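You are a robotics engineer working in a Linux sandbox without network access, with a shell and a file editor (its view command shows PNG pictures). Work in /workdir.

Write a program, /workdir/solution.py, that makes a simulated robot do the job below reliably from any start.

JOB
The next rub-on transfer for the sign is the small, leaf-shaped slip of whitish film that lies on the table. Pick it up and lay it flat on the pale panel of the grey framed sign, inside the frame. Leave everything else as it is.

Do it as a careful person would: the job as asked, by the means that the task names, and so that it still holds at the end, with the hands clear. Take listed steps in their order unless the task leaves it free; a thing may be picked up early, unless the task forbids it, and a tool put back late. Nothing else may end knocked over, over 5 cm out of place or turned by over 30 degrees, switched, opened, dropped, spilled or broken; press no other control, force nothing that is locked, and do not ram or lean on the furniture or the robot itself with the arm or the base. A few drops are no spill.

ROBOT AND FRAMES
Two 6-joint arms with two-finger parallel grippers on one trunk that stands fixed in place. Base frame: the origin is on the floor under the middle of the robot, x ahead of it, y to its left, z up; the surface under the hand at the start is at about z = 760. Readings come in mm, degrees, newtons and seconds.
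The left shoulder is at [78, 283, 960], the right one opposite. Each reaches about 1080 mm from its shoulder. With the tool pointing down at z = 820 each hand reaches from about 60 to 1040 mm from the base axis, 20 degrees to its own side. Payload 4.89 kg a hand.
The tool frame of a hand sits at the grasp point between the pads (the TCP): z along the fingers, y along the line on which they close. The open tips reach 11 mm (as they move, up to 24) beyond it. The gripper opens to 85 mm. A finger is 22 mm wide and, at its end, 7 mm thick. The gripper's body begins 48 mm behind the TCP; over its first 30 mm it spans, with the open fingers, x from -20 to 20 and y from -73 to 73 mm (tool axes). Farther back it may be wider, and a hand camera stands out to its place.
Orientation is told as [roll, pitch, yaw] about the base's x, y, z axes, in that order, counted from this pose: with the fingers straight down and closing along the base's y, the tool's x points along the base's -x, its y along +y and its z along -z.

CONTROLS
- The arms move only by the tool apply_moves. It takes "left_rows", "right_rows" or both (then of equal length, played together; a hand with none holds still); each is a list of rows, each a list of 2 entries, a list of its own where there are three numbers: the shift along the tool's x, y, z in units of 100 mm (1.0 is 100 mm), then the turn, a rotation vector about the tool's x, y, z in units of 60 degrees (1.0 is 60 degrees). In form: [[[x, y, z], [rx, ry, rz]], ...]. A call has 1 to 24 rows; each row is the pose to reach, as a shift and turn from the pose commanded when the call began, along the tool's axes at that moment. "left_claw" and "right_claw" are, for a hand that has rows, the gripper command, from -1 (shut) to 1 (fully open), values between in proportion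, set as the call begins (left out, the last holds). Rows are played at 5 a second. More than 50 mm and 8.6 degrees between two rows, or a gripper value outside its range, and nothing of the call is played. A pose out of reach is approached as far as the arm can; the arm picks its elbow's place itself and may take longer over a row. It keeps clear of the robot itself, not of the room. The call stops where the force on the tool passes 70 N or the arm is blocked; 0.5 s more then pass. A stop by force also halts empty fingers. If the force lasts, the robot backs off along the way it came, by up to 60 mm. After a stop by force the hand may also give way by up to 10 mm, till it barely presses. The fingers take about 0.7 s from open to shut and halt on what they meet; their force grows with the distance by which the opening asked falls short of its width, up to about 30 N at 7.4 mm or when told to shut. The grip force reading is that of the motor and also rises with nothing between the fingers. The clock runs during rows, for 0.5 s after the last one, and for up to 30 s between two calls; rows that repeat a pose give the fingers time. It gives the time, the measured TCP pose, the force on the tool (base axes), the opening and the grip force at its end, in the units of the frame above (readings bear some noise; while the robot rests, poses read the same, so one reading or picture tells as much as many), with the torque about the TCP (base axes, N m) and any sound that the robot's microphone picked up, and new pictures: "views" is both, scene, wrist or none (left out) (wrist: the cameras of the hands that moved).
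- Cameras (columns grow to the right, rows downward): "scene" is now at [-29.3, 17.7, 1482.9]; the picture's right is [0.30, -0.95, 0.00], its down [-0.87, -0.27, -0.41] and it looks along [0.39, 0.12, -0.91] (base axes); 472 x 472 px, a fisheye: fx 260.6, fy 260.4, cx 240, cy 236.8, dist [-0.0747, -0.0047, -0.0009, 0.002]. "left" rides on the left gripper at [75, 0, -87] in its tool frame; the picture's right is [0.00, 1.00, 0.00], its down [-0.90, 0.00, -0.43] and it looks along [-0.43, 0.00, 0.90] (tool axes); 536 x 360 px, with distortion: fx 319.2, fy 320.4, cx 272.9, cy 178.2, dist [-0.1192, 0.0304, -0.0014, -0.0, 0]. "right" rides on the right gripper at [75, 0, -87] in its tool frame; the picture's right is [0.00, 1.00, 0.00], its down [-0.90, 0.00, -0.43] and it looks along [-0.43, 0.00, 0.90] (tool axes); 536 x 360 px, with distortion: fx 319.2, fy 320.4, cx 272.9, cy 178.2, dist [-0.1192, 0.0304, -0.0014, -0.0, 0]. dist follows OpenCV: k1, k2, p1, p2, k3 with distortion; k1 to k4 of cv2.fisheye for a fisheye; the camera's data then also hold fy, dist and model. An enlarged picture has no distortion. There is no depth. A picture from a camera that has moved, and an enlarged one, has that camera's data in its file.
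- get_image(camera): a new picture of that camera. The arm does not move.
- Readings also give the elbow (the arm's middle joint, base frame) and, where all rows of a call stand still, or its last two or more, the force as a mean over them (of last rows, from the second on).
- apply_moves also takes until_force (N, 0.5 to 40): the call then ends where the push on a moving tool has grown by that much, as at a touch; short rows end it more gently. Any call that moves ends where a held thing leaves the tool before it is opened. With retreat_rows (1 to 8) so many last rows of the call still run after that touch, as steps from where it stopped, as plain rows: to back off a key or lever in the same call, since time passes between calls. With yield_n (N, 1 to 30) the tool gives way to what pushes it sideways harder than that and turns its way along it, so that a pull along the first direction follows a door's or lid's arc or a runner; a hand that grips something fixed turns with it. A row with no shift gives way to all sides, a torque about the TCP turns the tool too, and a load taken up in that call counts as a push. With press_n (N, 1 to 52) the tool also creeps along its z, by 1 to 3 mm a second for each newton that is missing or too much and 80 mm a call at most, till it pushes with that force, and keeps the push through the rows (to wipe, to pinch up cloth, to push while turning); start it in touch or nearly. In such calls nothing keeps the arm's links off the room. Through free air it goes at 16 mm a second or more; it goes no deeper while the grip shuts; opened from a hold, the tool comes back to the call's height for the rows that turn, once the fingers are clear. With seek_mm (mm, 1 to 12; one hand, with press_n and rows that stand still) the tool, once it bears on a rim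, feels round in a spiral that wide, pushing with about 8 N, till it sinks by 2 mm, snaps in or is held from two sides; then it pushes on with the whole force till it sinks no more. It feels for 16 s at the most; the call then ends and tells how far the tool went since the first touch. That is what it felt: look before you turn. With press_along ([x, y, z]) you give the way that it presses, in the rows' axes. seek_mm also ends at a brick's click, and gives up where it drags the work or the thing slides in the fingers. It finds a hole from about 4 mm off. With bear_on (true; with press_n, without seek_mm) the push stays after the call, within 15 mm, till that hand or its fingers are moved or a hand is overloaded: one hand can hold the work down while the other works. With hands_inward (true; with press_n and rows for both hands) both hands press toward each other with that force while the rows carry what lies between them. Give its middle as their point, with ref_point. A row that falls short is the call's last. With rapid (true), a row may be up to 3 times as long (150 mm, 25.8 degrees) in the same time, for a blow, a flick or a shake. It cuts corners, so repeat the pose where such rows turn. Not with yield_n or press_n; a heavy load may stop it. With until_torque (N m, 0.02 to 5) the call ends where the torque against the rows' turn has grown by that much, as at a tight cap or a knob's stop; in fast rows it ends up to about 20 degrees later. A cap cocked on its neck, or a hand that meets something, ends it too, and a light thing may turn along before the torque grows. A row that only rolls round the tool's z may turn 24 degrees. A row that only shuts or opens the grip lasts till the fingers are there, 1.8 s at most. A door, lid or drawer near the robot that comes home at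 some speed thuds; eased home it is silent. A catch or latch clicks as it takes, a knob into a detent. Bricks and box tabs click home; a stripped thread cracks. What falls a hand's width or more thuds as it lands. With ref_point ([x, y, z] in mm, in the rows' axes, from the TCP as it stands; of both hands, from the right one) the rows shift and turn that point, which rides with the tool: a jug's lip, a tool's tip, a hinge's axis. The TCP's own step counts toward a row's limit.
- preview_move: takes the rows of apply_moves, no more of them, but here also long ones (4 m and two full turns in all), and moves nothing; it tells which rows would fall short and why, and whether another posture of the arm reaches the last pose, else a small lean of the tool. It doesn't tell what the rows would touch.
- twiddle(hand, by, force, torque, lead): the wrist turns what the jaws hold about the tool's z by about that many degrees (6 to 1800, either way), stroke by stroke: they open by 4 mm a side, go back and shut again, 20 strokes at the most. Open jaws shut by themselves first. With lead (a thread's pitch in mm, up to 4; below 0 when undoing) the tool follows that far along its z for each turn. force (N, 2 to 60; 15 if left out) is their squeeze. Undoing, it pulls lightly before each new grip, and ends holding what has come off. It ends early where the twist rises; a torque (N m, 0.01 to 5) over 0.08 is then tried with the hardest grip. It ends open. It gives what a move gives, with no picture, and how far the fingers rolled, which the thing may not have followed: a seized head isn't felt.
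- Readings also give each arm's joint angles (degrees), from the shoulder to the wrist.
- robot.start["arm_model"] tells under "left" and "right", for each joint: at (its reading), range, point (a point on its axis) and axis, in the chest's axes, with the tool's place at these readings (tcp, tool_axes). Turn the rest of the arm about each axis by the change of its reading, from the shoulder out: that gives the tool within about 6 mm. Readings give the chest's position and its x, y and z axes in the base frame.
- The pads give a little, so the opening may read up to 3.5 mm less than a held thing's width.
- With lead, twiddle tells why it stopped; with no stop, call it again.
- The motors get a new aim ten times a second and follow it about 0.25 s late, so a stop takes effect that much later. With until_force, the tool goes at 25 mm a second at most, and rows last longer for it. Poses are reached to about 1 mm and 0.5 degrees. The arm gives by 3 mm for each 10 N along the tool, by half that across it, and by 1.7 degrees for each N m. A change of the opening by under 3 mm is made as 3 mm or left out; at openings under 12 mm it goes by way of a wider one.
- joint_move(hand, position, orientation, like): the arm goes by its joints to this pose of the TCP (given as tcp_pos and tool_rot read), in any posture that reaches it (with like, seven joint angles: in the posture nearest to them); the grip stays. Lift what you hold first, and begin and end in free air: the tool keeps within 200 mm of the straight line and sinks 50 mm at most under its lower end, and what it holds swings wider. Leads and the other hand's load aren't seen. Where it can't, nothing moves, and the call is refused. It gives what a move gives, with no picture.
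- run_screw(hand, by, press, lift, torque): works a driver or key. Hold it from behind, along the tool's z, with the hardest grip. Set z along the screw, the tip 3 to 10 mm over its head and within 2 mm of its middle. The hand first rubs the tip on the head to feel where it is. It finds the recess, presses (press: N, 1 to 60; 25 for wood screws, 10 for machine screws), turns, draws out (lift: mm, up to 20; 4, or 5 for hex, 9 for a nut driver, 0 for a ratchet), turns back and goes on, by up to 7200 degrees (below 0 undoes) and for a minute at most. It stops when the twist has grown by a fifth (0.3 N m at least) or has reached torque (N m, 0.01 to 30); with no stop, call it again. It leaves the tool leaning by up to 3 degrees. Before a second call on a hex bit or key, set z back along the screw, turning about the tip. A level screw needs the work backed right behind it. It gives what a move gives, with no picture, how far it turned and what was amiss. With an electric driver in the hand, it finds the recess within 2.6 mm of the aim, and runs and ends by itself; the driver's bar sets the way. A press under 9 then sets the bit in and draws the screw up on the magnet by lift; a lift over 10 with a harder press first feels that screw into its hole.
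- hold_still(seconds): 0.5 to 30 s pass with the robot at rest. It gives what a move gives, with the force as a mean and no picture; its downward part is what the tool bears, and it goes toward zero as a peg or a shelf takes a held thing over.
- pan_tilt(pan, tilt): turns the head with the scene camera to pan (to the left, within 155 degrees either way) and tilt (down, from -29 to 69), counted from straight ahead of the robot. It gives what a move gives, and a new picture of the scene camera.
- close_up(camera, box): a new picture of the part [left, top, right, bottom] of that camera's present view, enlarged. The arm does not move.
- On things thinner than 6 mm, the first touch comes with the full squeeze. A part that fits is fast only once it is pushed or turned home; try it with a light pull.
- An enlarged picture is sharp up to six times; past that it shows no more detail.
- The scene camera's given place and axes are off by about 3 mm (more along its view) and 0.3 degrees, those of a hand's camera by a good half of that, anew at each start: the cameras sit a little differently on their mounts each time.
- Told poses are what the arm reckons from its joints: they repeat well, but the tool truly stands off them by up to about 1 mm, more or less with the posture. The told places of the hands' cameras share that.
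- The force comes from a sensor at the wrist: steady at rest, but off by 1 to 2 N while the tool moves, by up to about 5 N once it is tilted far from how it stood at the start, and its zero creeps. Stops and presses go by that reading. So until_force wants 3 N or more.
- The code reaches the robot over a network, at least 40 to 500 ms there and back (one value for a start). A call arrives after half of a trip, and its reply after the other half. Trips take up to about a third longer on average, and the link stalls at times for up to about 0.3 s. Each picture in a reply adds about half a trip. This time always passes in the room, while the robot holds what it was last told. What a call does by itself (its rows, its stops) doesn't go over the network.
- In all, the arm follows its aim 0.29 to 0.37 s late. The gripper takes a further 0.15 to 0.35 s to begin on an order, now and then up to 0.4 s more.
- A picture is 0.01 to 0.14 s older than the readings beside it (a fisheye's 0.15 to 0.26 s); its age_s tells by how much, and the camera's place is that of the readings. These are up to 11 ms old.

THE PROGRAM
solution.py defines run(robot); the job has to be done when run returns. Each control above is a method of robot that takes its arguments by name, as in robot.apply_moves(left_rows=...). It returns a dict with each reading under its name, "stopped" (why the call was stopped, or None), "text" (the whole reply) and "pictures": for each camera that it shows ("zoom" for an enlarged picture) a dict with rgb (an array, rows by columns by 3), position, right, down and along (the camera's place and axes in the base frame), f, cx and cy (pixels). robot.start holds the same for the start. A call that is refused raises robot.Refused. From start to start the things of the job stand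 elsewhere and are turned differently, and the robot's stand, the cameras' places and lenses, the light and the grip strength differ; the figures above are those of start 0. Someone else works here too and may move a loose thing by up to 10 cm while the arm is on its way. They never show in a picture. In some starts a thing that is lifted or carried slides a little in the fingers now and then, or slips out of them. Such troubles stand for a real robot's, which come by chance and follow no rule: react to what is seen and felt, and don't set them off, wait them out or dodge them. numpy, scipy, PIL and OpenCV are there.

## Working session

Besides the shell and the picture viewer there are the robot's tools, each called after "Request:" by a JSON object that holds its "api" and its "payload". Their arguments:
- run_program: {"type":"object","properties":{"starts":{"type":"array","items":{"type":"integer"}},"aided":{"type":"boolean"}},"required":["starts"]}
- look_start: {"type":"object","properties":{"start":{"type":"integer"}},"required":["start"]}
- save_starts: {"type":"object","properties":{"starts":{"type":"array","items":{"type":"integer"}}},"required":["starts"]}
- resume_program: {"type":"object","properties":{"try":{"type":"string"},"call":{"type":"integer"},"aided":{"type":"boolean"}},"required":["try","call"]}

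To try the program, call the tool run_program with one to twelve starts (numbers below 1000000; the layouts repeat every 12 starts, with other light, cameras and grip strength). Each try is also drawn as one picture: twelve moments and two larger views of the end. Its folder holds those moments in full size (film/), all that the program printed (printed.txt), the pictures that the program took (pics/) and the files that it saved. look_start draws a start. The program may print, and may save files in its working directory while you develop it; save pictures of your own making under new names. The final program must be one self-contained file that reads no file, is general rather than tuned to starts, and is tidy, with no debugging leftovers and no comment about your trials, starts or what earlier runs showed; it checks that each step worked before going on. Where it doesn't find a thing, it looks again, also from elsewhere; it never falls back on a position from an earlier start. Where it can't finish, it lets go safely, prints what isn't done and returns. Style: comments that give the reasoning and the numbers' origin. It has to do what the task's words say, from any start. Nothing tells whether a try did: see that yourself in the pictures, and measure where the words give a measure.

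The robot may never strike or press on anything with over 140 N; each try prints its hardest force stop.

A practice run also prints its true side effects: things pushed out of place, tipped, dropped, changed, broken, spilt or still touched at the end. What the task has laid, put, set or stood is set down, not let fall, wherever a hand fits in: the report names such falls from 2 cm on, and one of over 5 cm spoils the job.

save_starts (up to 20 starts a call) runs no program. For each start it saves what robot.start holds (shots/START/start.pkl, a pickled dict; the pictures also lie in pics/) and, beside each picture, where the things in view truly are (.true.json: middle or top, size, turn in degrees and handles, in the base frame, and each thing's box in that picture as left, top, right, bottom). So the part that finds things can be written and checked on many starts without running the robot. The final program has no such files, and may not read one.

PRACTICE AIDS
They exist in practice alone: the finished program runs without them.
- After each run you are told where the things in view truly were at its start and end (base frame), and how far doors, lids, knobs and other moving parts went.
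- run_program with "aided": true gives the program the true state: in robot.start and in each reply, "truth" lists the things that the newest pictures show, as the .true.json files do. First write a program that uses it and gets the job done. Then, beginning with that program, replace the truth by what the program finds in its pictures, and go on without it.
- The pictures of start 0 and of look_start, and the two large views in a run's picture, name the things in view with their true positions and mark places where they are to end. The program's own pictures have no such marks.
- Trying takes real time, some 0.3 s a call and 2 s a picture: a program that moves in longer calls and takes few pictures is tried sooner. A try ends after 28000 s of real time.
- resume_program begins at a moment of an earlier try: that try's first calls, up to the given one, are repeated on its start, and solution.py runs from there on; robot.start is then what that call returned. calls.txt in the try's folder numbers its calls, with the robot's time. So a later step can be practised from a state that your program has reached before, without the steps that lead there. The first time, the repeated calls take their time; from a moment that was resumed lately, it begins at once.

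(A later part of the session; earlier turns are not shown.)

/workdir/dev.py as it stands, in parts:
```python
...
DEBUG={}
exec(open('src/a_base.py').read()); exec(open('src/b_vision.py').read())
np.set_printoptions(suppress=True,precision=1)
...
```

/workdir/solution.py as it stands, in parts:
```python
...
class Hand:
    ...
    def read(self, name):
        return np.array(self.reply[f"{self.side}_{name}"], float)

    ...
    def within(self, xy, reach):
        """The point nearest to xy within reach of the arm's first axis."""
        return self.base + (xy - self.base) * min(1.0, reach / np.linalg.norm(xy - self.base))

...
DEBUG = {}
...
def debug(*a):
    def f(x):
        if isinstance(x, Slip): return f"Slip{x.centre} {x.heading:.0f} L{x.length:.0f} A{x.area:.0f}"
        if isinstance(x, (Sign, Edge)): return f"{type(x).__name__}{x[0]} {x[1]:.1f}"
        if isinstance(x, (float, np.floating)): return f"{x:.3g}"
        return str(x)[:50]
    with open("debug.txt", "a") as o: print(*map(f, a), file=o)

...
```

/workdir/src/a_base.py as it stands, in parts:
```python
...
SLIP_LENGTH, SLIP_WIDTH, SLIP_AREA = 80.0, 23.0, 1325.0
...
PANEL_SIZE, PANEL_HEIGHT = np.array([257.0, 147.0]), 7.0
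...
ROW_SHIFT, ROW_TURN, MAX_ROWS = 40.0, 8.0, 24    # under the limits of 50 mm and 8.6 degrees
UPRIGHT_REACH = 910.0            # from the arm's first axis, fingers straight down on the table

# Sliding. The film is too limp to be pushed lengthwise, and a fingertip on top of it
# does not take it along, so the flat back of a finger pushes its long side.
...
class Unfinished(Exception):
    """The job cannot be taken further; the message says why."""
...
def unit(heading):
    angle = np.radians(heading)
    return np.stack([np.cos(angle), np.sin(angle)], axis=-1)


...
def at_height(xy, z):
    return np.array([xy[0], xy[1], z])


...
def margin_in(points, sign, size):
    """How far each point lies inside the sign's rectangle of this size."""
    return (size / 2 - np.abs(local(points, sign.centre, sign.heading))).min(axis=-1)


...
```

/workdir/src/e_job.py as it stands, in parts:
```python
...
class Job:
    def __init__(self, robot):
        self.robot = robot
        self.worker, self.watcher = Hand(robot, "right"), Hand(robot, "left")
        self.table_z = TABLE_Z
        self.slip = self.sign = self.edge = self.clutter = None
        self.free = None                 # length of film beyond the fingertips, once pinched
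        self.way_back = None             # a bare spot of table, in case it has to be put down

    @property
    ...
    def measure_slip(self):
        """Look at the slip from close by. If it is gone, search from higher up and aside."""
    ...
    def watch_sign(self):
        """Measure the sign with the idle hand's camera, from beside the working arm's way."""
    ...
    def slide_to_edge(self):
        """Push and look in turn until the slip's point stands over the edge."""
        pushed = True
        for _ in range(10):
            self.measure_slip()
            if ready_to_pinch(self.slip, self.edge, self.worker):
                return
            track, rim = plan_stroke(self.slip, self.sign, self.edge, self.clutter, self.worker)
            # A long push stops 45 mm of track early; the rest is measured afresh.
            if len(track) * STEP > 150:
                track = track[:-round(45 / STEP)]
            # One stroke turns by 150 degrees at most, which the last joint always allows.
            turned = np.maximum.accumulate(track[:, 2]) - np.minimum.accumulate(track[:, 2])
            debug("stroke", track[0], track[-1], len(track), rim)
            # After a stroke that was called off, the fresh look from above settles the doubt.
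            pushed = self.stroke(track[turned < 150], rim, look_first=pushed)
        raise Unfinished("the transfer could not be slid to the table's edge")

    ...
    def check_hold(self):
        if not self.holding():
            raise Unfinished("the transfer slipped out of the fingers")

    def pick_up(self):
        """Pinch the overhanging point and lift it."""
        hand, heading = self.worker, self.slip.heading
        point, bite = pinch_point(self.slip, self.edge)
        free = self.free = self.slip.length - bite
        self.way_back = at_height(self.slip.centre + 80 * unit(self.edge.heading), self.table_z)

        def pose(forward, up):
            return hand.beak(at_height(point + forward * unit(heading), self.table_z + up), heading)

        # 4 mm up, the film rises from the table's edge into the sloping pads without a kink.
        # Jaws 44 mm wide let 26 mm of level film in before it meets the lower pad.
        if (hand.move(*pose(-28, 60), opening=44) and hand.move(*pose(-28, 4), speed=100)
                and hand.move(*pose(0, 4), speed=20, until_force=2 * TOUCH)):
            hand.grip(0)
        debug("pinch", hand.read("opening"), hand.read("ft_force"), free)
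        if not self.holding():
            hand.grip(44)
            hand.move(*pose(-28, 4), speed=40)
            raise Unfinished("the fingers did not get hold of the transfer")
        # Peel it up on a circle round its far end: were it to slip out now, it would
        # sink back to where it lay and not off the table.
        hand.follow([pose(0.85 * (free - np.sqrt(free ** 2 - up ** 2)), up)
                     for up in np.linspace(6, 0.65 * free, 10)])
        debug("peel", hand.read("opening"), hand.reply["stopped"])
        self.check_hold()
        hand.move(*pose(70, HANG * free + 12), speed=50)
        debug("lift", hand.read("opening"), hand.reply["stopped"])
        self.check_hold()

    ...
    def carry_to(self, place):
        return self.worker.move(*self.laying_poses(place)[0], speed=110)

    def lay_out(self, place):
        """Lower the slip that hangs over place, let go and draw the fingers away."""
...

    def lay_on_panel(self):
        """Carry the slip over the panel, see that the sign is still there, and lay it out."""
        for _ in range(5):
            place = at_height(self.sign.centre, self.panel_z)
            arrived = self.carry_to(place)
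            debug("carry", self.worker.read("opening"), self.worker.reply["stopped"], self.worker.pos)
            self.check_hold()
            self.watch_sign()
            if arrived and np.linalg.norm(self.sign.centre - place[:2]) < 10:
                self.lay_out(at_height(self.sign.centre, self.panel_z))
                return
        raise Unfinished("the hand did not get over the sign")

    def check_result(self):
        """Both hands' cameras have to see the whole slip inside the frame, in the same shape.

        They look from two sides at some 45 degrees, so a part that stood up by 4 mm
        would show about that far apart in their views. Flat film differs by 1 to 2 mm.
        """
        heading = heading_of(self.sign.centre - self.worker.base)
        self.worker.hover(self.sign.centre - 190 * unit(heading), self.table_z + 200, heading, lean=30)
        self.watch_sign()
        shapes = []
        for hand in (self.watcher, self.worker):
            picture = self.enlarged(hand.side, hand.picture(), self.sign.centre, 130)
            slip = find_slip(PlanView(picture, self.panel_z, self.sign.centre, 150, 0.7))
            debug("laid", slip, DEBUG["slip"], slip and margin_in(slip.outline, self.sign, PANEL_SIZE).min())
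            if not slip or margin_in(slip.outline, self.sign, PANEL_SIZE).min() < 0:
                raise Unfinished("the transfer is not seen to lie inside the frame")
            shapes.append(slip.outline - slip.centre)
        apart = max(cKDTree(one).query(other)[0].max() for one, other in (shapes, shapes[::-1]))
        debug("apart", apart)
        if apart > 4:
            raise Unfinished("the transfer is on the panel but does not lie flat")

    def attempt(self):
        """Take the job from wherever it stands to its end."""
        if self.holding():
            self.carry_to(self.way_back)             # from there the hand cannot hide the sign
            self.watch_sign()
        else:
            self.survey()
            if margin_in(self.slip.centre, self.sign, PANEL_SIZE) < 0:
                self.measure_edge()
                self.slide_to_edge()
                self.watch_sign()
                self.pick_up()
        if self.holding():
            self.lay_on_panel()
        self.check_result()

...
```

```bash
cd /workdir && python - <<'E'
p='src/a_base.py'; s=open(p).read()
s=s.replace("""fingers straight down on the table
""","""fingers straight down on the table
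LAYING_REACH = 1065.0            # the same with the fingers pointing outward, as for laying
""")
open(p,'w').write(s)
p='src/e_job.py'; s=open(p).read()
s=s.replace("""        self.way_back = None             # a bare spot of table, in case it has to be put down
""","""        self.home = None                 # where the slip first lay, should it have to go back
""")
s=s.replace("""        self.way_back = at_height(self.slip.centre + 80 * unit(self.edge.heading), self.table_z)
""","")
s=s.replace("""            self.measure_slip()
            if ready_to""","""            self.measure_slip()
            if self.home is None:
                self.home = at_height(self.slip.centre, self.table_z)
            if ready_to""")
s=s.replace("self.carry_to(self.way_back)             #","self.carry_to(self.home)     #").replace("self.way_back","self.home")
a=s.index("    def lay_on_panel"); b=s.index("    def check_result")
s=s[:a]+'''    def place_on_panel(self):
        """The panel's middle, or the nearest place in reach that leaves the slip room."""
        place = self.worker.within(self.sign.centre, LAYING_REACH)
        if margin_in(place, self.sign, PANEL_SIZE) < SLIP_LENGTH / 2 + 5:
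            raise Unfinished("the sign is out of reach")
        return at_height(place, self.panel_z)

    def lay_on_panel(self):
        """Carry the slip over the panel, see that the sign is still there, and lay it out."""
        for _ in range(4):
            place = self.place_on_panel()
            arrived = self.carry_to(place)
            debug("carry", self.worker.read("opening"), self.worker.reply["stopped"], self.worker.pos)
            self.check_hold()
            self.watch_sign()
            if arrived and np.linalg.norm(self.place_on_panel() - place) < 10:
                self.lay_out(self.place_on_panel())
                return
        raise Unfinished("the hand did not get over the sign")

'''+s[b:]
open(p,'w').write(s)
E
cat > final.sh <<'E'
cat src/[a-e]_*.py | grep -vE '^\s*(debug\(|DEBUG\[)' > solution.py
E
bash final.sh; python -m pyflakes solution.py 2>&1 | head; grep -nic debug solution.py; wc -l solution.py; awk 'length>100{print FILENAME": "FNR": "length}' solution.py; sed -n '/^class Job/,/# ---- sliding/p' solution.py
```

```text
python3.13: No module named pyflakes
0
784 solution.py
solution.py: 224: 101
solution.py: 489: 101
solution.py: 532: 101
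solution.py: 607: 103
solution.py: 736: 103
class Job:
    def __init__(self, robot):
        self.robot = robot
        self.worker, self.watcher = Hand(robot, "right"), Hand(robot, "left")
        self.table_z = TABLE_Z
        self.slip = self.sign = self.edge = self.clutter = None
        self.free = None                 # length of film beyond the fingertips, once pinched
        self.home = None                 # where the slip first lay, should it have to go back

    @property
    def panel_z(self):
        return self.table_z + PANEL_HEIGHT

    # ---- looking

    def sign_in(self, picture, centre, half):
        z = self.table_z + (PANEL_HEIGHT + FRAME_HEIGHT) / 2
        return find_sign(PlanView(picture, z, centre, half, 2))

    def enlarged(self, camera, picture, centre, half):
        """A close-up of a square of the table, given a picture from where the camera is."""
        corners = [at_height(centre + half * np.array(signs), self.table_z)
                   for signs in product((-1, 1), repeat=2)]
        columns, rows = project(picture, corners)
        height, width = picture["rgb"].shape[:2]
        box = np.clip([columns.min(), rows.min(), columns.max(), rows.max()], 0, [width, height] * 2)
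        if min(box[2:] - box[:2]) < 20:
            return picture
        return self.robot.close_up(camera=camera, box=box.astype(int).tolist())["pictures"]["zoom"]

    def survey(self):
        """Find slip, sign and table edge roughly (to 25 mm) with the head camera."""
        self.worker.park()
        self.watcher.park()
        self.slip = self.sign = self.edge = None
        self.clutter = np.empty((0, 2))
        # First all that the arms can reach, then its parts, larger and with the head turned.
        for x, y, half in ((850, 0, 450), (800, 0, 280), (850, -300, 300), (850, 300, 300)):
            centre = np.array([x, y], float)
            wide = self.robot.pan_tilt(pan=float(heading_of(centre)), tilt=44)["pictures"]["scene"]
            picture = self.enlarged("scene", wide, centre, half)
            table = PlanView(picture, self.table_z, centre, 480, 1.5)
            self.slip = self.slip or find_slip(table)
            self.sign = self.sign or self.sign_in(picture, centre, 560)
            self.edge = self.edge or find_edge(PlanView(wide, self.table_z, [500, y], 300, 3))
            if self.slip and self.sign and self.edge:
                self.clutter = find_clutter(table, self.slip, self.edge)
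                break
        else:
            missing = "transfer" if not self.slip else "sign" if not self.sign else "table's edge"
            raise Unfinished(f"the {missing} was not found")
        if (self.slip.centre[1] + self.sign.centre[1]) / 2 * self.worker.inward > 50:
            self.worker, self.watcher = self.watcher, self.worker

    def look_down(self, centre, height):
        """The working hand's view of the table round centre, from a TCP this high over it.

        The hand is turned so that the picture's long side runs along x and the fingers
        hide only what lies to the inward side. They stand a little to that side.
        """
        hand = self.worker
        place = hand.within(centre + [0, 20 * hand.inward], UPRIGHT_REACH - height / 4)
        hand.rise(self.table_z + 70)
        hand.hover(place, self.table_z + height, 90 * hand.inward, opening=0)
        return hand.view_ahead(self.table_z, centre, half=height, step=height / 240)

    def measure_edge(self):
        """From above the table, where its front face cannot be taken for its top."""
        foot = self.slip.centre - inside_table(self.slip.centre, self.edge) * unit(self.edge.heading)
        for aside in (0, 120, -120):
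            edge = find_edge(self.look_down(foot + [70, 100 * self.worker.inward + aside], 150))
            if edge:
                self.edge = edge
                return
        raise Unfinished("the table's edge was not found from close by")

    def measure_slip(self):
        """Look at the slip from close by. If it is gone, search from higher up and aside."""
        last = self.slip.centre
        for aside in (0, 80, -80, 160, -160, None):
            view = self.look_down(self.slip.centre + [20, 0], 120)
            slip = find_slip(view)
            if slip:
                break
            if aside is None:
                raise Unfinished("the transfer was not found from close by")
            self.slip = find_slip(self.look_down(last + [30, aside], 240)) or self.slip
        self.slip = slip
        if inside_table(slip.centre, self.edge) < 60:
            # With both in one picture, the camera's error drops out of the overhang.
            edge = find_edge(view)
            if edge and abs(inside_table(edge.point, self.edge)) < 8:
                self.edge = edge
        far = np.linalg.norm(self.clutter - slip.centre, axis=1) > 60
        self.clutter = np.vstack([self.clutter[far], find_clutter(view, slip, self.edge)])

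    def watch_sign(self):
        """Measure the sign with the idle hand's camera, from beside the working arm's way."""
        hand = self.watcher
        for yaw in (70 * hand.inward, 50 * hand.inward, 85 * hand.inward):
            # From 300 mm off and 270 mm up, this lean has the sign in the picture's free part.
            place = hand.within(self.sign.centre - 300 * unit(yaw), UPRIGHT_REACH - 20)
            if np.linalg.norm(place - hand.pos[:2]) > 40:
                hand.hover(place, self.table_z + 270, heading_of(self.sign.centre - place), lean=36)
            sign = self.sign_in(hand.picture(), self.sign.centre, 330)
            if sign:
                self.sign = sign
                return
        raise Unfinished("the sign was not found from close by")

    # ---- sliding
```

```bash
cd /workdir && cat final.sh && wc -l solution.py && sed -n 1,400p solution.py
```

```text
cat src/[a-e]_*.py | grep -vE '^\s*(debug\(|DEBUG\[)' > solution.py
784 solution.py
"""Lay the leaf-shaped transfer flat on the panel of the framed sign.

No finger gets under film that lies flat, and a grip across its edges would
buckle it. So it is picked up as one picks up a stamp: slid to the table's edge
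until its point stands over, and pinched there by its two faces. The hand on the
sign's side does the work; the other one only lends its camera.

Lengths are in mm and angles in degrees, in the base frame. A heading is an angle
about z, counted from straight ahead.
"""
from collections import namedtuple
from contextlib import suppress
from itertools import product

import cv2
import numpy as np
from scipy.spatial import cKDTree
from scipy.spatial.transform import Rotation

# The things, by their measured sizes.
TABLE_Z = 760.0                  # as told; the fingertips feel the exact height
SLIP_LENGTH, SLIP_WIDTH, SLIP_AREA = 80.0, 23.0, 1325.0
FRAME_SIZE, FRAME_HEIGHT = np.array([305.0, 195.0]), 14.0
PANEL_SIZE, PANEL_HEIGHT = np.array([257.0, 147.0]), 7.0

# The robot, from its description.
TIP = 24.0                       # shut fingertips beyond the TCP
FINGER_WIDTH, FINGER_THICKNESS = 22.0, 7.0
ROW_SHIFT, ROW_TURN, MAX_ROWS = 40.0, 8.0, 24    # under the limits of 50 mm and 8.6 degrees
UPRIGHT_REACH = 910.0            # from the arm's first axis, fingers straight down on the table
LAYING_REACH = 1065.0            # the same with the fingers pointing outward, as for laying

# Sliding. The film is too limp to be pushed lengthwise, and a fingertip on top of it
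# does not take it along, so the flat back of a finger pushes its long side.
TOUCH = 3.0                      # N; the least that the force reading tells from its drift
PRESS = 6.0                      # N; keeps the fingertips on the table despite that drift
STEP = 3.0                       # path length of one row, making 15 mm a second
TURN_RADIUS = 55.0               # the slip keeps its seat on a 22 mm face in such a bend
RUN_UP = 7.0                     # fingers land this far from the film: 3 mm camera error and play
LAG = 3.5                        # the arm and the pad give this much under the table's drag
REST_INSIDE = 13.0               # the slip's centre of weight stays this far inside the edge
ARRIVAL = 15.0                   # its course meets the edge at this flat angle

# Pinching and laying. The film keeps a sharp kink, so the fingers lie as flat as they can.
EDGE_GAP = 5.0                   # between the fingertips and the table's edge
LEAST_BITE = 12.0                # of film between the pads
DIP = 38.0                       # knuckles and wrist then clear both table and trunk
HANG = 0.76                      # at that dip the free end hangs this share of its length lower
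RELEASE_HEIGHT = 13.5            # the opened lower finger then stays 3 mm over the panel

# heading runs from the slip's narrow point to its blunt end.
Slip = namedtuple("Slip", "centre heading outline length area")
# heading runs along the sign's long side.
Sign = namedtuple("Sign", "centre heading")
# The table's near edge: a point on it, and the heading square to it into the table.
Edge = namedtuple("Edge", "point heading")


class Unfinished(Exception):
    """The job cannot be taken further; the message says why."""


# ---------------------------------------------------------------- geometry

def unit(heading):
    angle = np.radians(heading)
    return np.stack([np.cos(angle), np.sin(angle)], axis=-1)


def heading_of(vector):
    return np.degrees(np.arctan2(vector[1], vector[0]))


def wrap(angle, period=360.0):
    return (angle + period / 2) % period - period / 2


def at_height(xy, z):
    return np.array([xy[0], xy[1], z])


def local(points, origin, heading):
    """Coordinates along a heading and to the left of it."""
    return (points - origin) @ np.column_stack([unit(heading), unit(heading + 90)])


def inside_table(points, edge):
    return (points - edge.point) @ unit(edge.heading)


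def margin_in(points, sign, size):
    """How far each point lies inside the sign's rectangle of this size."""
    return (size / 2 - np.abs(local(points, sign.centre, sign.heading))).min(axis=-1)


def upright(yaw, lean=0.0):
    """Tool axes with the fingers down, leaning towards the heading yaw, the camera behind."""
    turn = Rotation.from_euler("yz", [-lean, yaw], degrees=True)
    return turn.as_matrix() @ np.diag([-1.0, 1.0, -1.0])


# ---------------------------------------------------------------- pictures

def project(picture, points):
    """Pixel columns and rows of base-frame points; far outside if they are not in front."""
    rel = np.asarray(points, float) - picture["position"]
    x, y, z = (rel @ np.asarray(picture[axis]) for axis in ("right", "down", "along"))
    radius = np.hypot(x, y) + 1e-9
    angle = np.arctan2(radius, z)
    k = picture.get("dist", np.zeros(5))
    if picture.get("model") == "fisheye":
        gain = angle * (1 + sum(k[i] * angle ** (2 * i + 2) for i in range(4))) / radius
        u, v = x * gain, y * gain
    else:
        x, y = x / np.maximum(z, 1.0), y / np.maximum(z, 1.0)
        r2 = x * x + y * y
        gain = 1 + k[0] * r2 + k[1] * r2 ** 2 + k[4] * r2 ** 3
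        u = x * gain + 2 * k[2] * x * y + k[3] * (r2 + 2 * x * x)
        v = y * gain + 2 * k[3] * x * y + k[2] * (r2 + 2 * y * y)
    column = u * picture["f"] + picture["cx"]
    row = v * picture.get("fy", picture["f"]) + picture["cy"]
    return np.where(z > 1.0, column, -1e4), np.where(z > 1.0, row, -1e4)


class PlanView:
    """A picture redrawn from straight above, as if all it shows lay at height z.

    It covers a square of side 2 * half round centre at step mm a pixel. Columns run
    along the base's x and rows along its y. The picture is used down to last_row.
    """

    def __init__(self, picture, z, centre, half, step, last_row=np.inf):
        self.origin, self.step = np.asarray(centre, float) - half, step
        self.camera = np.asarray(picture["position"])[:2]
        ticks = np.arange(0, 2 * half, step)
        x, y = np.meshgrid(self.origin[0] + ticks, self.origin[1] + ticks)
        column, row = project(picture, np.dstack([x, y, np.full_like(x, z)]))
        height, width = picture["rgb"].shape[:2]
        self.seen = ((column >= 0) & (column <= width - 1)
                     & (row >= 0) & (row <= min(height - 1, last_row)))
        self.rgb = cv2.remap(np.asarray(picture["rgb"], np.float32), column.astype(np.float32),
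                             row.astype(np.float32), cv2.INTER_LINEAR,
                             borderMode=cv2.BORDER_REPLICATE)

    def to_base(self, pixels):
        return self.origin + np.asarray(pixels, float) * self.step

    def to_pixels(self, points):
        return np.round((points - self.origin) / self.step).astype(np.int32)

    def well_seen(self, margin):
        """The seen part without a rim of margin mm."""
        size = 2 * int(np.ceil(margin / self.step)) + 1
        return cv2.erode(self.seen.astype(np.uint8), np.ones((size, size)), borderValue=0) > 0

    def shades(self, blur):
        """Log brightness and log red-to-blue: their differences ignore exposure and cast."""
        log = np.log(cv2.GaussianBlur(self.rgb, (0, 0), blur / self.step) + 5.0)
        return log.mean(axis=2), log[..., 0] - log[..., 2]


def describe_outline(outline):
    """A Slip from its outline. The narrow point is the end farther from the centre of area."""
    middle = outline.mean(axis=0)
    m = cv2.moments((outline - middle).astype(np.float32))
    centre = middle + np.array([m["m10"], m["m01"]]) / m["m00"]
    heading = np.degrees(np.arctan2(2 * m["mu11"], m["mu20"] - m["mu02"])) / 2
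    along = local(outline, centre, heading)[:, 0]
    if along.max() > -along.min():
        heading = wrap(heading + 180)
    return Slip(centre, heading, outline, np.ptp(along), m["m00"])


def find_slip(view):
    """The pale patch of the slip's size and shape with the sharpest outline, or None.

    How pale the film looks depends on the light and on shadows, so all levels of
    brightness are tried. Blue sets it off from the brown floor, red from the bluish
    table, and its lack of red from the pinkish panel.
    """
    bright, red = view.shades(blur=view.step)
    seen = view.well_seen(2 * view.step)
    if not seen.any():
        return None
    grey = np.abs(red - np.percentile(red[seen], 25)) < 0.3       # wood is 0.5 and more redder
    best, best_sharpness = None, 2.0
    for shade in (bright - red / 2, bright + red / 2, bright - 3 * red):
        slope = np.hypot(*np.gradient(shade))
        grain = np.median(slope[seen]) + 1e-4
        for level in np.arange(np.percentile(shade[seen], 10), shade[seen].max(), 0.01):
            mask = (shade > level).astype(np.uint8)
            for contour in cv2.findContours(mask, cv2.RETR_LIST, cv2.CHAIN_APPROX_NONE)[0]:
                # The signed area is negative round a pale patch, positive round a dark one.
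                area = -cv2.contourArea(contour, oriented=True) * view.step ** 2
                if not 0.7 < area / SLIP_AREA < 1.3:
                    continue
                columns, rows = contour[:, 0].T
                sharpness = np.percentile(slope[rows, columns], 25) / grain
                if sharpness < best_sharpness or not seen[rows, columns].all():
                    continue
                slip = describe_outline(view.to_base(contour[:, 0]))
                width = np.ptp(local(slip.outline, slip.centre, slip.heading)[:, 1])
                column, row = view.to_pixels(slip.centre)
                if (abs(slip.length / SLIP_LENGTH - 1) < 0.2 and abs(width / SLIP_WIDTH - 1) < 0.25
                        and grey[row, column]):
                    best, best_sharpness = slip, sharpness
    return best


def find_sign(view):
    """The panel, as a rectangle of its size that is pinker than its frame, or None.

    The view is to be drawn midway between the heights of panel and frame.
    """
    bright, red = view.shades(blur=1.5 * view.step)
    if not view.seen.any():
        return None
    # The black gripper is as neutral in colour as the panel, but far darker than a shadow.
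    lit = view.seen & (bright > np.median(bright[view.seen]) - 0.7)
    best, best_misfit = None, np.inf
    # The frame is up to 0.04 redder than the table, which fills most of the view; the panel 0.1.
    for level in np.percentile(red[lit], 25) + np.arange(0.02, 0.15, 0.005):
        mask = cv2.morphologyEx((lit & (red > level) & (red < level + 0.2)).astype(np.uint8),
                                cv2.MORPH_OPEN, cv2.getStructuringElement(cv2.MORPH_ELLIPSE, (9, 9)))
        for contour in cv2.findContours(mask, cv2.RETR_LIST, cv2.CHAIN_APPROX_SIMPLE)[0]:
            corners = view.to_base(cv2.boxPoints(cv2.minAreaRect(contour)))
            short, long = sorted(np.diff(corners[:3], axis=0), key=np.linalg.norm)
            length, width = np.linalg.norm([long, short], axis=1) / PANEL_SIZE
            if not (0.75 < length < 1.06 and 0.8 < width < 1.1):
                continue
            area = -cv2.contourArea(contour, oriented=True) * view.step ** 2 / PANEL_SIZE.prod()
            misfit = abs(length - 1) + abs(width - 1) + 2 * (1 - area / (length * width))
            if misfit < min(best_misfit, 0.6):
                # A hand over the sign hides its far end, so the near end is gone by.
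                heading = heading_of(long)
                away = np.cos(np.radians(heading - heading_of(corners[0] - view.camera)))
                hidden = (1 - length) * PANEL_SIZE[0] * away * unit(heading)
                best, best_misfit = Sign(corners.mean(axis=0) + hidden / 2, heading), misfit
    return best


def find_edge(view):
    """The straight line where the brown floor gives way to the grey table, or None."""
    _, red = view.shades(blur=1.5 * view.step)
    fall = -np.gradient(red, axis=1) * view.well_seen(6 * view.step)
    # The whole step is about 0.6, and the blur spreads it over some five pixels.
    rows = np.flatnonzero(fall.max(axis=1) > 0.04)
    if len(rows) * view.step < 40:
        return None
    points = view.to_base(np.column_stack([fall[rows].argmax(axis=1), rows]))
    on_line = max((np.abs((points - point) @ unit(heading)) < 2 * view.step
                   for heading in np.arange(-40, 40, 0.5) for point in points[::10]), key=np.sum)
    if on_line.sum() * view.step < 40:
        return None
    line = cv2.fitLine(points[on_line].astype(np.float32), cv2.DIST_L2, 0, 0.01, 0.01).ravel()
    return Edge(line[2:].astype(float), wrap(float(heading_of(line[:2])) + 90, 180))


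def shows_pale_patch(view, outline):
    """Whether a quarter or more of what is seen of this outline is paler than the rest."""
    bright, _ = view.shades(blur=view.step)
    inside = cv2.fillPoly(np.zeros(bright.shape, np.uint8), [view.to_pixels(outline)], 1) > 0
    if not (inside & view.seen).any():
        return False
    # Even in poor light the film is 0.25 brighter than the table.
    return np.percentile(bright[inside & view.seen], 75) - np.median(bright[view.seen]) > 0.12


def find_clutter(view, slip, edge):
    """Points on the outlines of other things. The table is plain and its shadows are soft."""
    bright, red = view.shades(blur=view.step)
    slope = np.hypot(*np.gradient(bright)) + np.hypot(*np.gradient(red))
    points = view.to_base(np.argwhere((slope > 0.06) & view.well_seen(3 * view.step))[:, ::-1])
    own = cKDTree(slip.outline).query(points)[0] < SLIP_WIDTH / 2
    return points[~own & (inside_table(points, edge) > 50)]


# ---------------------------------------------------------------- one arm

class Hand:
    """Moves one tool to poses given in the base frame."""

    def __init__(self, robot, side):
        self.robot, self.side, self.reply = robot, side, robot.start
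        self.inward = 1 if side == "right" else -1       # sign of y towards the other arm
        self.base = np.array(robot.start["arm_model"][side]["point"][0][:2])
        self.adopt_measured_pose()

    def read(self, name):
        return np.array(self.reply[f"{self.side}_{name}"], float)

    def adopt_measured_pose(self):
        self.pos = self.read("tcp_pos")
        turn = Rotation.from_euler("xyz", self.read("tool_rot"), degrees=True)
        self.axes = turn.as_matrix() @ upright(0)

    def rows(self, poses):
        """Poses as the robot wants them: from the commanded pose, in 100 mm and 60 degrees."""
        return {f"{self.side}_rows": [
            [(self.axes.T @ (pos - self.pos) / 100).tolist(),
             (Rotation.from_matrix(self.axes.T @ axes).as_rotvec(degrees=True) / 60).tolist()]
            for pos, axes in poses]}

    def follow(self, poses, opening=None, **options):
        """Play poses at five a second. Tells whether the last one was reached."""
        if opening is not None:
            options[f"{self.side}_claw"] = 2 * opening / 85.0 - 1
        for first in range(0, len(poses), MAX_ROWS):
            part = poses[first:first + MAX_ROWS]
            self.reply = self.robot.apply_moves(**self.rows(part), **options)
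            self.pos, self.axes = part[-1]
            # Poses are reached to 1 mm, and the drag of sliding bends the arm by 5 mm.
            if self.reply["stopped"] or np.linalg.norm(self.read("tcp_pos") - self.pos) > 8:
                self.adopt_measured_pose()
                return False
        return True

    def move(self, pos, axes=None, speed=5 * ROW_SHIFT, **options):
        """Go straight to a pose, at up to speed mm a second."""
        turn = Rotation.from_matrix(self.axes.T @ (self.axes if axes is None else axes))
        count = int(max(np.linalg.norm(pos - self.pos) / (speed / 5),
                        np.degrees(turn.magnitude()) / ROW_TURN)) + 1
        return self.follow([(self.pos + (pos - self.pos) * share,
                             self.axes @ Rotation.from_rotvec(turn.as_rotvec() * share).as_matrix())
                            for share in np.arange(1, count + 1) / count], **options)

    def grip(self, opening):
        """Stand still while the fingers move (0.7 s and their delay); gives the opening."""
        self.follow([(self.pos, self.axes)] * 5, opening=opening)
        return float(self.read("opening"))

    def picture(self):
        return self.robot.get_image(camera=self.side)["pictures"][self.side]

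    def view_ahead(self, z, centre, half, step):
        """A PlanView of what the hand's camera sees beyond the shut fingertips."""
        picture = self.picture()
        _, row = project(picture, self.read("tcp_pos") + self.axes @ [FINGER_WIDTH / 2 + 4, 0, TIP])
        return PlanView(picture, z, centre, half, step, last_row=row)

    def beak(self, tip, heading):
        """The pose with one finger above the other and the shut fingertips at tip.

        The fingers point along heading, DIP degrees below level. The camera stands
        out on the inward side, away from the forearm.
        """
        z = at_height(unit(heading) * np.cos(np.radians(DIP)), -np.sin(np.radians(DIP)))
        x = at_height(unit(heading + 90 * self.inward), 0)
        return tip - TIP * z, np.column_stack([x, np.cross(z, x), z])

    def rise(self, z):
        if self.pos[2] < z - 1:
            self.move(at_height(self.pos, z))

    def hover(self, xy, z, yaw, lean=0.0, **options):
        """Go to a fingers-down pose, turning the way round that the last joint allows."""
        ahead = heading_of(xy - self.base)
        now, then = wrap(heading_of(self.axes[:, 1]) - 90 - ahead), wrap(yaw - ahead)
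        if abs(then - now) > 150:
            self.move(self.pos, upright(ahead + (now + then) / 2))
        return self.move(at_height(xy, z), upright(yaw, lean), **options)

    def within(self, xy, reach):
        """The point nearest to xy within reach of the arm's first axis."""
        return self.base + (xy - self.base) * min(1.0, reach / np.linalg.norm(xy - self.base))

    def park(self):
        """High up in front of its own shoulder, out of the head's view of the table."""
        self.rise(TABLE_Z + 120)
        self.hover(self.base + [500, -60 * self.inward], TABLE_Z + 290, 0)


# ---------------------------------------------------------------- planning the slide
# A track is an array with one row (x, y, course) for each STEP of the slip's centre.

def broadside(slip, way):
    """For a push to the slip's left (way 1) or right (-1): the course, square to the
    piece of rim that the finger meets, and how far that rim is behind the centre."""
    along, across = local(slip.outline, slip.centre, slip.heading).T
    met = (np.abs(along) < FINGER_WIDTH / 2) & (way * across < 0)
    slope, offset = np.polyfit(along[met], across[met], 1)
    return slip.heading + 90 * way + np.degrees(np.arctan(slope)), abs(offset)


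def arc(centre, course, bend, length):
    """A track that bends left (1), right (-1) or not at all (0)."""
    courses = course + bend * np.degrees(np.arange(0, length, STEP) / TURN_RADIUS)
    steps = STEP * unit(courses)
    return np.column_stack([centre + np.cumsum(steps, axis=0) - steps[0], courses])


def run_in(centre, course, edge, way, steepest):
    """A track that makes for the edge and flattens out along it, or None if it cannot.

    The slip travels broadside, so as the track flattens its point swings out over
    the edge while its weight and the fingers stay on the table.
    """
    track = [[*centre, course]]
    sharpest = np.degrees(STEP / TURN_RADIUS)
    while (to_go := inside_table(centre, edge) - REST_INSIDE) > 0:
```

```bash
cd /workdir && sed -n 400,800p solution.py
```

```text
    while (to_go := inside_table(centre, edge) - REST_INSIDE) > 0:
        # The angle at which an easy circle leads into the arrival.
        cosine = np.cos(np.radians(ARRIVAL)) - to_go / (1.3 * TURN_RADIUS)
        slant = min(steepest, np.degrees(np.arccos(max(cosine, 0))))
        course += np.clip(wrap(edge.heading + way * (90 + slant) - course), -sharpest, sharpest)
        centre = centre + STEP * unit(course)
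        track.append([*centre, course])
    miss = wrap(edge.heading + way * (90 + ARRIVAL) - course)
    return np.array(track) if len(track) > 1 and abs(miss) < 12 else None


def plan_stroke(slip, sign, edge, clutter, hand):
    """The next push, as (track, rim distance): straight on to the edge, or, where the
    slip is badly turned or hemmed in, a shunt to a place from where that works."""
    obstacles = cKDTree(clutter)

    def cost(track):
        centres, ahead, aside = track[:, :2], unit(track[:, 2]), unit(track[:, 2] + 90)
        fingers = centres - (SLIP_WIDTH / 2 + FINGER_THICKNESS + RUN_UP) * ahead
        if (np.linalg.norm(fingers - hand.base, axis=1).max() > UPRIGHT_REACH
                or margin_in(fingers, sign, FRAME_SIZE).max() > -0.75 * FINGER_WIDTH
                or inside_table(np.vstack([centres, fingers]), edge).min() < REST_INSIDE / 3):
            return np.inf
        body = [fingers] + [centres + share * SLIP_LENGTH * aside for share in (-0.45, 0, 0.45)]
        crowding = np.maximum(35 - obstacles.query(np.vstack(body))[0], 0)
        return STEP * len(track) + 0.05 * np.sum(crowding ** 2)

    def best_run_in(centre, course):
        tracks = (run_in(centre, course, edge, hand.inward, steepest) for steepest in (80, 55, 30))
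        # The wrist has most room for the pinch midway between the shoulders, at y = 0.
        return min(((cost(track) + 0.5 * abs(track[-1, 1]), track) for track in tracks
                    if track is not None), key=lambda plan: plan[0], default=(np.inf, None))

    course, rim = broadside(slip, hand.inward)
    plans = [(*best_run_in(slip.centre, course), rim)]
    for way, bend, length in product((1, -1), (1, 0, -1), (30, 60, 100, 140)):
        shunt_course, shunt_rim = broadside(slip, way)
        shunt = arc(slip.centre, shunt_course, bend, length)
        rest, _ = best_run_in(shunt[-1, :2], course + shunt[-1, 2] - shunt_course)
        # Setting the fingers down once more takes as long as 200 mm of sliding.
        plans.append((cost(shunt) + 200 + rest, shunt, shunt_rim))
    total, track, rim = min(plans, key=lambda plan: plan[0])
    if total == np.inf:
        raise Unfinished("there is no way to slide the transfer to the table's edge")
    return track, rim


def pinch_point(slip, edge):
    """Where on the slip's axis the fingertips meet, and how much film lies behind them."""
    skew = np.radians(slip.heading - edge.heading)
    clearance = EDGE_GAP + FINGER_WIDTH / 2 * abs(np.sin(skew))
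    back = (inside_table(slip.centre, edge) + clearance) / np.cos(skew)
    along = local(slip.outline, slip.centre, slip.heading)[:, 0]
    return slip.centre - back * unit(slip.heading), -along.min() - back


def ready_to_pinch(slip, edge, hand):
    """The point stands far enough over the edge, and towards this hand's shoulder."""
    return (0 < hand.inward * wrap(slip.heading - edge.heading) < 40
            and pinch_point(slip, edge)[1] >= LEAST_BITE)


# ---------------------------------------------------------------- the job

class Job:
    def __init__(self, robot):
        self.robot = robot
        self.worker, self.watcher = Hand(robot, "right"), Hand(robot, "left")
        self.table_z = TABLE_Z
        self.slip = self.sign = self.edge = self.clutter = None
        self.free = None                 # length of film beyond the fingertips, once pinched
        self.home = None                 # where the slip first lay, should it have to go back

    @property
    def panel_z(self):
        return self.table_z + PANEL_HEIGHT

    # ---- looking

    def sign_in(self, picture, centre, half):
        z = self.table_z + (PANEL_HEIGHT + FRAME_HEIGHT) / 2
        return find_sign(PlanView(picture, z, centre, half, 2))

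    def enlarged(self, camera, picture, centre, half):
        """A close-up of a square of the table, given a picture from where the camera is."""
        corners = [at_height(centre + half * np.array(signs), self.table_z)
                   for signs in product((-1, 1), repeat=2)]
        columns, rows = project(picture, corners)
        height, width = picture["rgb"].shape[:2]
        box = np.clip([columns.min(), rows.min(), columns.max(), rows.max()], 0, [width, height] * 2)
        if min(box[2:] - box[:2]) < 20:
            return picture
        return self.robot.close_up(camera=camera, box=box.astype(int).tolist())["pictures"]["zoom"]

    def survey(self):
        """Find slip, sign and table edge roughly (to 25 mm) with the head camera."""
        self.worker.park()
        self.watcher.park()
        self.slip = self.sign = self.edge = None
        self.clutter = np.empty((0, 2))
        # First all that the arms can reach, then its parts, larger and with the head turned.
        for x, y, half in ((850, 0, 450), (800, 0, 280), (850, -300, 300), (850, 300, 300)):
            centre = np.array([x, y], float)
            wide = self.robot.pan_tilt(pan=float(heading_of(centre)), tilt=44)["pictures"]["scene"]
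            picture = self.enlarged("scene", wide, centre, half)
            table = PlanView(picture, self.table_z, centre, 480, 1.5)
            self.slip = self.slip or find_slip(table)
            self.sign = self.sign or self.sign_in(picture, centre, 560)
            self.edge = self.edge or find_edge(PlanView(wide, self.table_z, [500, y], 300, 3))
            if self.slip and self.sign and self.edge:
                self.clutter = find_clutter(table, self.slip, self.edge)
                break
        else:
            missing = "transfer" if not self.slip else "sign" if not self.sign else "table's edge"
            raise Unfinished(f"the {missing} was not found")
        if (self.slip.centre[1] + self.sign.centre[1]) / 2 * self.worker.inward > 50:
            self.worker, self.watcher = self.watcher, self.worker

    def look_down(self, centre, height):
        """The working hand's view of the table round centre, from a TCP this high over it.

        The hand is turned so that the picture's long side runs along x and the fingers
        hide only what lies to the inward side. They stand a little to that side.
        """
        hand = self.worker
        place = hand.within(centre + [0, 20 * hand.inward], UPRIGHT_REACH - height / 4)
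        hand.rise(self.table_z + 70)
        hand.hover(place, self.table_z + height, 90 * hand.inward, opening=0)
        return hand.view_ahead(self.table_z, centre, half=height, step=height / 240)

    def measure_edge(self):
        """From above the table, where its front face cannot be taken for its top."""
        foot = self.slip.centre - inside_table(self.slip.centre, self.edge) * unit(self.edge.heading)
        for aside in (0, 120, -120):
            edge = find_edge(self.look_down(foot + [70, 100 * self.worker.inward + aside], 150))
            if edge:
                self.edge = edge
                return
        raise Unfinished("the table's edge was not found from close by")

    def measure_slip(self):
        """Look at the slip from close by. If it is gone, search from higher up and aside."""
        last = self.slip.centre
        for aside in (0, 80, -80, 160, -160, None):
            view = self.look_down(self.slip.centre + [20, 0], 120)
            slip = find_slip(view)
            if slip:
                break
            if aside is None:
                raise Unfinished("the transfer was not found from close by")
            self.slip = find_slip(self.look_down(last + [30, aside], 240)) or self.slip
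        self.slip = slip
        if inside_table(slip.centre, self.edge) < 60:
            # With both in one picture, the camera's error drops out of the overhang.
            edge = find_edge(view)
            if edge and abs(inside_table(edge.point, self.edge)) < 8:
                self.edge = edge
        far = np.linalg.norm(self.clutter - slip.centre, axis=1) > 60
        self.clutter = np.vstack([self.clutter[far], find_clutter(view, slip, self.edge)])

    def watch_sign(self):
        """Measure the sign with the idle hand's camera, from beside the working arm's way."""
        hand = self.watcher
        for yaw in (70 * hand.inward, 50 * hand.inward, 85 * hand.inward):
            # From 300 mm off and 270 mm up, this lean has the sign in the picture's free part.
            place = hand.within(self.sign.centre - 300 * unit(yaw), UPRIGHT_REACH - 20)
            if np.linalg.norm(place - hand.pos[:2]) > 40:
                hand.hover(place, self.table_z + 270, heading_of(self.sign.centre - place), lean=36)
            sign = self.sign_in(hand.picture(), self.sign.centre, 330)
            if sign:
                self.sign = sign
                return
        raise Unfinished("the sign was not found from close by")

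    # ---- sliding

    def stroke(self, track, rim, look_first):
        """Set the shut fingers down behind the slip and push it along the track.

        The push ends early where the hand's camera misses the slip in front of the
        finger. Tells whether there was any push.
        """
        hand, now = self.worker, track[0]
        start, course = now[:2], now[2]
        shape = local(self.slip.outline, start, course)
        # Either finger's back will do; take the one that leaves the last joint most room.
        ahead = heading_of(start - hand.base)
        mean_course = (track[:, 2].min() + track[:, 2].max()) / 2
        to_yaw = ahead + wrap(mean_course + 90 - ahead, 180) - mean_course
        landing = start - (rim + FINGER_THICKNESS + RUN_UP) * unit(course)
        behind = rim + FINGER_THICKNESS - LAG

        hand.hover(landing, self.table_z + TIP + 30, course + to_yaw)
        hand.move(at_height(landing, self.table_z + TIP - 10), speed=12, until_force=TOUCH)
        height, pushed = hand.pos[2], False
        if hand.reply["stopped"] and abs(height - TIP - TABLE_Z) < 5:    # else not bare table
            self.table_z = height - TIP
            # Two rows at rest let the press build up before the fingers close in.
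            gaps = (RUN_UP + LAG) * np.array([1, 1, 1, 0.75, 0.5, 0.25])
            rows = np.vstack([[[*(start - gap * unit(course)), course] for gap in gaps], track])
            for part in np.array_split(rows, np.ceil(len(rows) / MAX_ROWS)):
                if (pushed or look_first) and not shows_pale_patch(
                        hand.view_ahead(self.table_z, now[:2], 50, 0.5),
                        now[:2] + local(shape, 0, -now[2])):
                    print("The transfer is not in front of the finger; looking again.")
                    break
                now, pushed = part[-1], True
                if not hand.follow([(at_height([x, y] - behind * unit(c), height), upright(c + to_yaw))
                                    for x, y, c in part], press_n=PRESS):
                    break
        self.slip = self.slip._replace(centre=now[:2])       # where to look for it next
        # Back off a little while rising, so that the finger does not lift the film's rim.
        hand.move(at_height(hand.pos[:2] - (LAG + 4) * unit(now[2]), height + 8), speed=20)
        hand.rise(height + 40)
        hand.adopt_measured_pose()                           # pressing shifts the commanded one
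        return pushed

    def slide_to_edge(self):
        """Push and look in turn until the slip's point stands over the edge."""
        pushed = True
        for _ in range(10):
            self.measure_slip()
            if self.home is None:
                self.home = at_height(self.slip.centre, self.table_z)
            if ready_to_pinch(self.slip, self.edge, self.worker):
                return
            track, rim = plan_stroke(self.slip, self.sign, self.edge, self.clutter, self.worker)
            # A long push stops 45 mm of track early; the rest is measured afresh.
            if len(track) * STEP > 150:
                track = track[:-round(45 / STEP)]
            # One stroke turns by 150 degrees at most, which the last joint always allows.
            turned = np.maximum.accumulate(track[:, 2]) - np.minimum.accumulate(track[:, 2])
            # After a stroke that was called off, the fresh look from above settles the doubt.
            pushed = self.stroke(track[turned < 150], rim, look_first=pushed)
        raise Unfinished("the transfer could not be slid to the table's edge")

    # ---- picking up and laying down

    def holding(self):
        """Film between the pads keeps them about 1.2 mm apart; empty, they read 0."""
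        return self.free is not None and 0.6 < self.worker.read("opening") < 3

    def check_hold(self):
        if not self.holding():
            raise Unfinished("the transfer slipped out of the fingers")

    def pick_up(self):
        """Pinch the overhanging point and lift it."""
        hand, heading = self.worker, self.slip.heading
        point, bite = pinch_point(self.slip, self.edge)
        free = self.free = self.slip.length - bite

        def pose(forward, up):
            return hand.beak(at_height(point + forward * unit(heading), self.table_z + up), heading)

        # 4 mm up, the film rises from the table's edge into the sloping pads without a kink.
        # Jaws 44 mm wide let 26 mm of level film in before it meets the lower pad.
        if (hand.move(*pose(-28, 60), opening=44) and hand.move(*pose(-28, 4), speed=100)
                and hand.move(*pose(0, 4), speed=20, until_force=2 * TOUCH)):
            hand.grip(0)
        if not self.holding():
            hand.grip(44)
            hand.move(*pose(-28, 4), speed=40)
            raise Unfinished("the fingers did not get hold of the transfer")
        # Peel it up on a circle round its far end: were it to slip out now, it would
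        # sink back to where it lay and not off the table.
        hand.follow([pose(0.85 * (free - np.sqrt(free ** 2 - up ** 2)), up)
                     for up in np.linspace(6, 0.65 * free, 10)])
        self.check_hold()
        hand.move(*pose(70, HANG * free + 12), speed=50)
        self.check_hold()

    def laying_poses(self, place):
        """The poses that lay the held slip down with its middle at place, from hanging free.

        The far end lands first and clings. The fingertips sink on a circle round it and
        draw back by a quarter of their descent more, so the film is never pushed into a kink.
        """
        heading = heading_of(place[:2] - self.worker.base)
        # It is carried no higher than it takes to clear the frame by 10 mm.
        highest = HANG * self.free + self.table_z + FRAME_HEIGHT + 10 - place[2]
        poses = []
        for up in np.linspace(highest, RELEASE_HEIGHT, MAX_ROWS):
            far_end = SLIP_LENGTH / 2 + (up - RELEASE_HEIGHT) / 4
            forward = far_end - np.sqrt(self.free ** 2 - min(up, 0.9 * self.free) ** 2)
            poses.append(self.worker.beak(place + at_height(forward * unit(heading), up), heading))
        return poses

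    def carry_to(self, place):
        return self.worker.move(*self.laying_poses(place)[0], speed=110)

    def lay_out(self, place):
        """Lower the slip that hangs over place, let go and draw the fingers away."""
        hand, poses = self.worker, self.laying_poses(place)
        hand.follow(poses)
        lowest = hand.pos
        away = -unit(heading_of(hand.axes[:, 2]))
        for speed in (12, 60, 150):
            hand.grip(13)                # the least that the fingers open without overshooting
            # Level at first: a point that springs down from higher up can trap a hump.
            hand.move(lowest + at_height(18 * away, 0), speed=speed)
            hand.move(lowest + at_height(30 * away, 8), speed=2 * speed)
            # The film clings to a pad, too. Shutting the fingers tells whether it came off.
            hand.grip(0)
            if not self.holding():
                hand.move(lowest + at_height(70 * away, 100))
                return
            hand.move(lowest, speed=15)
        raise Unfinished("the transfer clings to the finger")

    def place_on_panel(self):
        """The panel's middle, or the nearest place in reach that leaves the slip room."""
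        place = self.worker.within(self.sign.centre, LAYING_REACH)
        if margin_in(place, self.sign, PANEL_SIZE) < SLIP_LENGTH / 2 + 5:
            raise Unfinished("the sign is out of reach")
        return at_height(place, self.panel_z)

    def lay_on_panel(self):
        """Carry the slip over the panel, see that the sign is still there, and lay it out."""
        for _ in range(4):
            place = self.place_on_panel()
            arrived = self.carry_to(place)
            self.check_hold()
            self.watch_sign()
            if arrived and np.linalg.norm(self.place_on_panel() - place) < 10:
                self.lay_out(self.place_on_panel())
                return
        raise Unfinished("the hand did not get over the sign")

    def check_result(self):
        """Both hands' cameras have to see the whole slip inside the frame, in the same shape.

        They look from two sides at some 45 degrees, so a part that stood up by 4 mm
        would show about that far apart in their views. Flat film differs by 1 to 2 mm.
        """
        heading = heading_of(self.sign.centre - self.worker.base)
        self.worker.hover(self.sign.centre - 190 * unit(heading), self.table_z + 200, heading, lean=30)
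        self.watch_sign()
        shapes = []
        for hand in (self.watcher, self.worker):
            picture = self.enlarged(hand.side, hand.picture(), self.sign.centre, 130)
            slip = find_slip(PlanView(picture, self.panel_z, self.sign.centre, 150, 0.7))
            if not slip or margin_in(slip.outline, self.sign, PANEL_SIZE).min() < 0:
                raise Unfinished("the transfer is not seen to lie inside the frame")
            shapes.append(slip.outline - slip.centre)
        apart = max(cKDTree(one).query(other)[0].max() for one, other in (shapes, shapes[::-1]))
        if apart > 4:
            raise Unfinished("the transfer is on the panel but does not lie flat")

    def attempt(self):
        """Take the job from wherever it stands to its end."""
        if self.holding():
            self.carry_to(self.home)     # from there the hand cannot hide the sign
            self.watch_sign()
        else:
            self.survey()
            if margin_in(self.slip.centre, self.sign, PANEL_SIZE) < 0:
                self.measure_edge()
                self.slide_to_edge()
                self.watch_sign()
                self.pick_up()
        if self.holding():
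            self.lay_on_panel()
        self.check_result()

    def let_go(self):
        """Put a slip that is still held back on the table, and raise the hand."""
        if self.holding():
            self.carry_to(self.home)
            self.lay_out(self.home)
        self.worker.rise(self.table_z + 150)


def run(robot):
    job = Job(robot)
    for _ in range(4):
        try:
            job.attempt()
            print("The transfer lies flat on the panel, inside the frame.")
            return
        except (Unfinished, robot.Refused) as trouble:
            print(f"Setback: {trouble}.")
    with suppress(Unfinished, robot.Refused):
        job.let_go()
    print("Not done: laying the transfer flat on the panel, inside the frame.")
```

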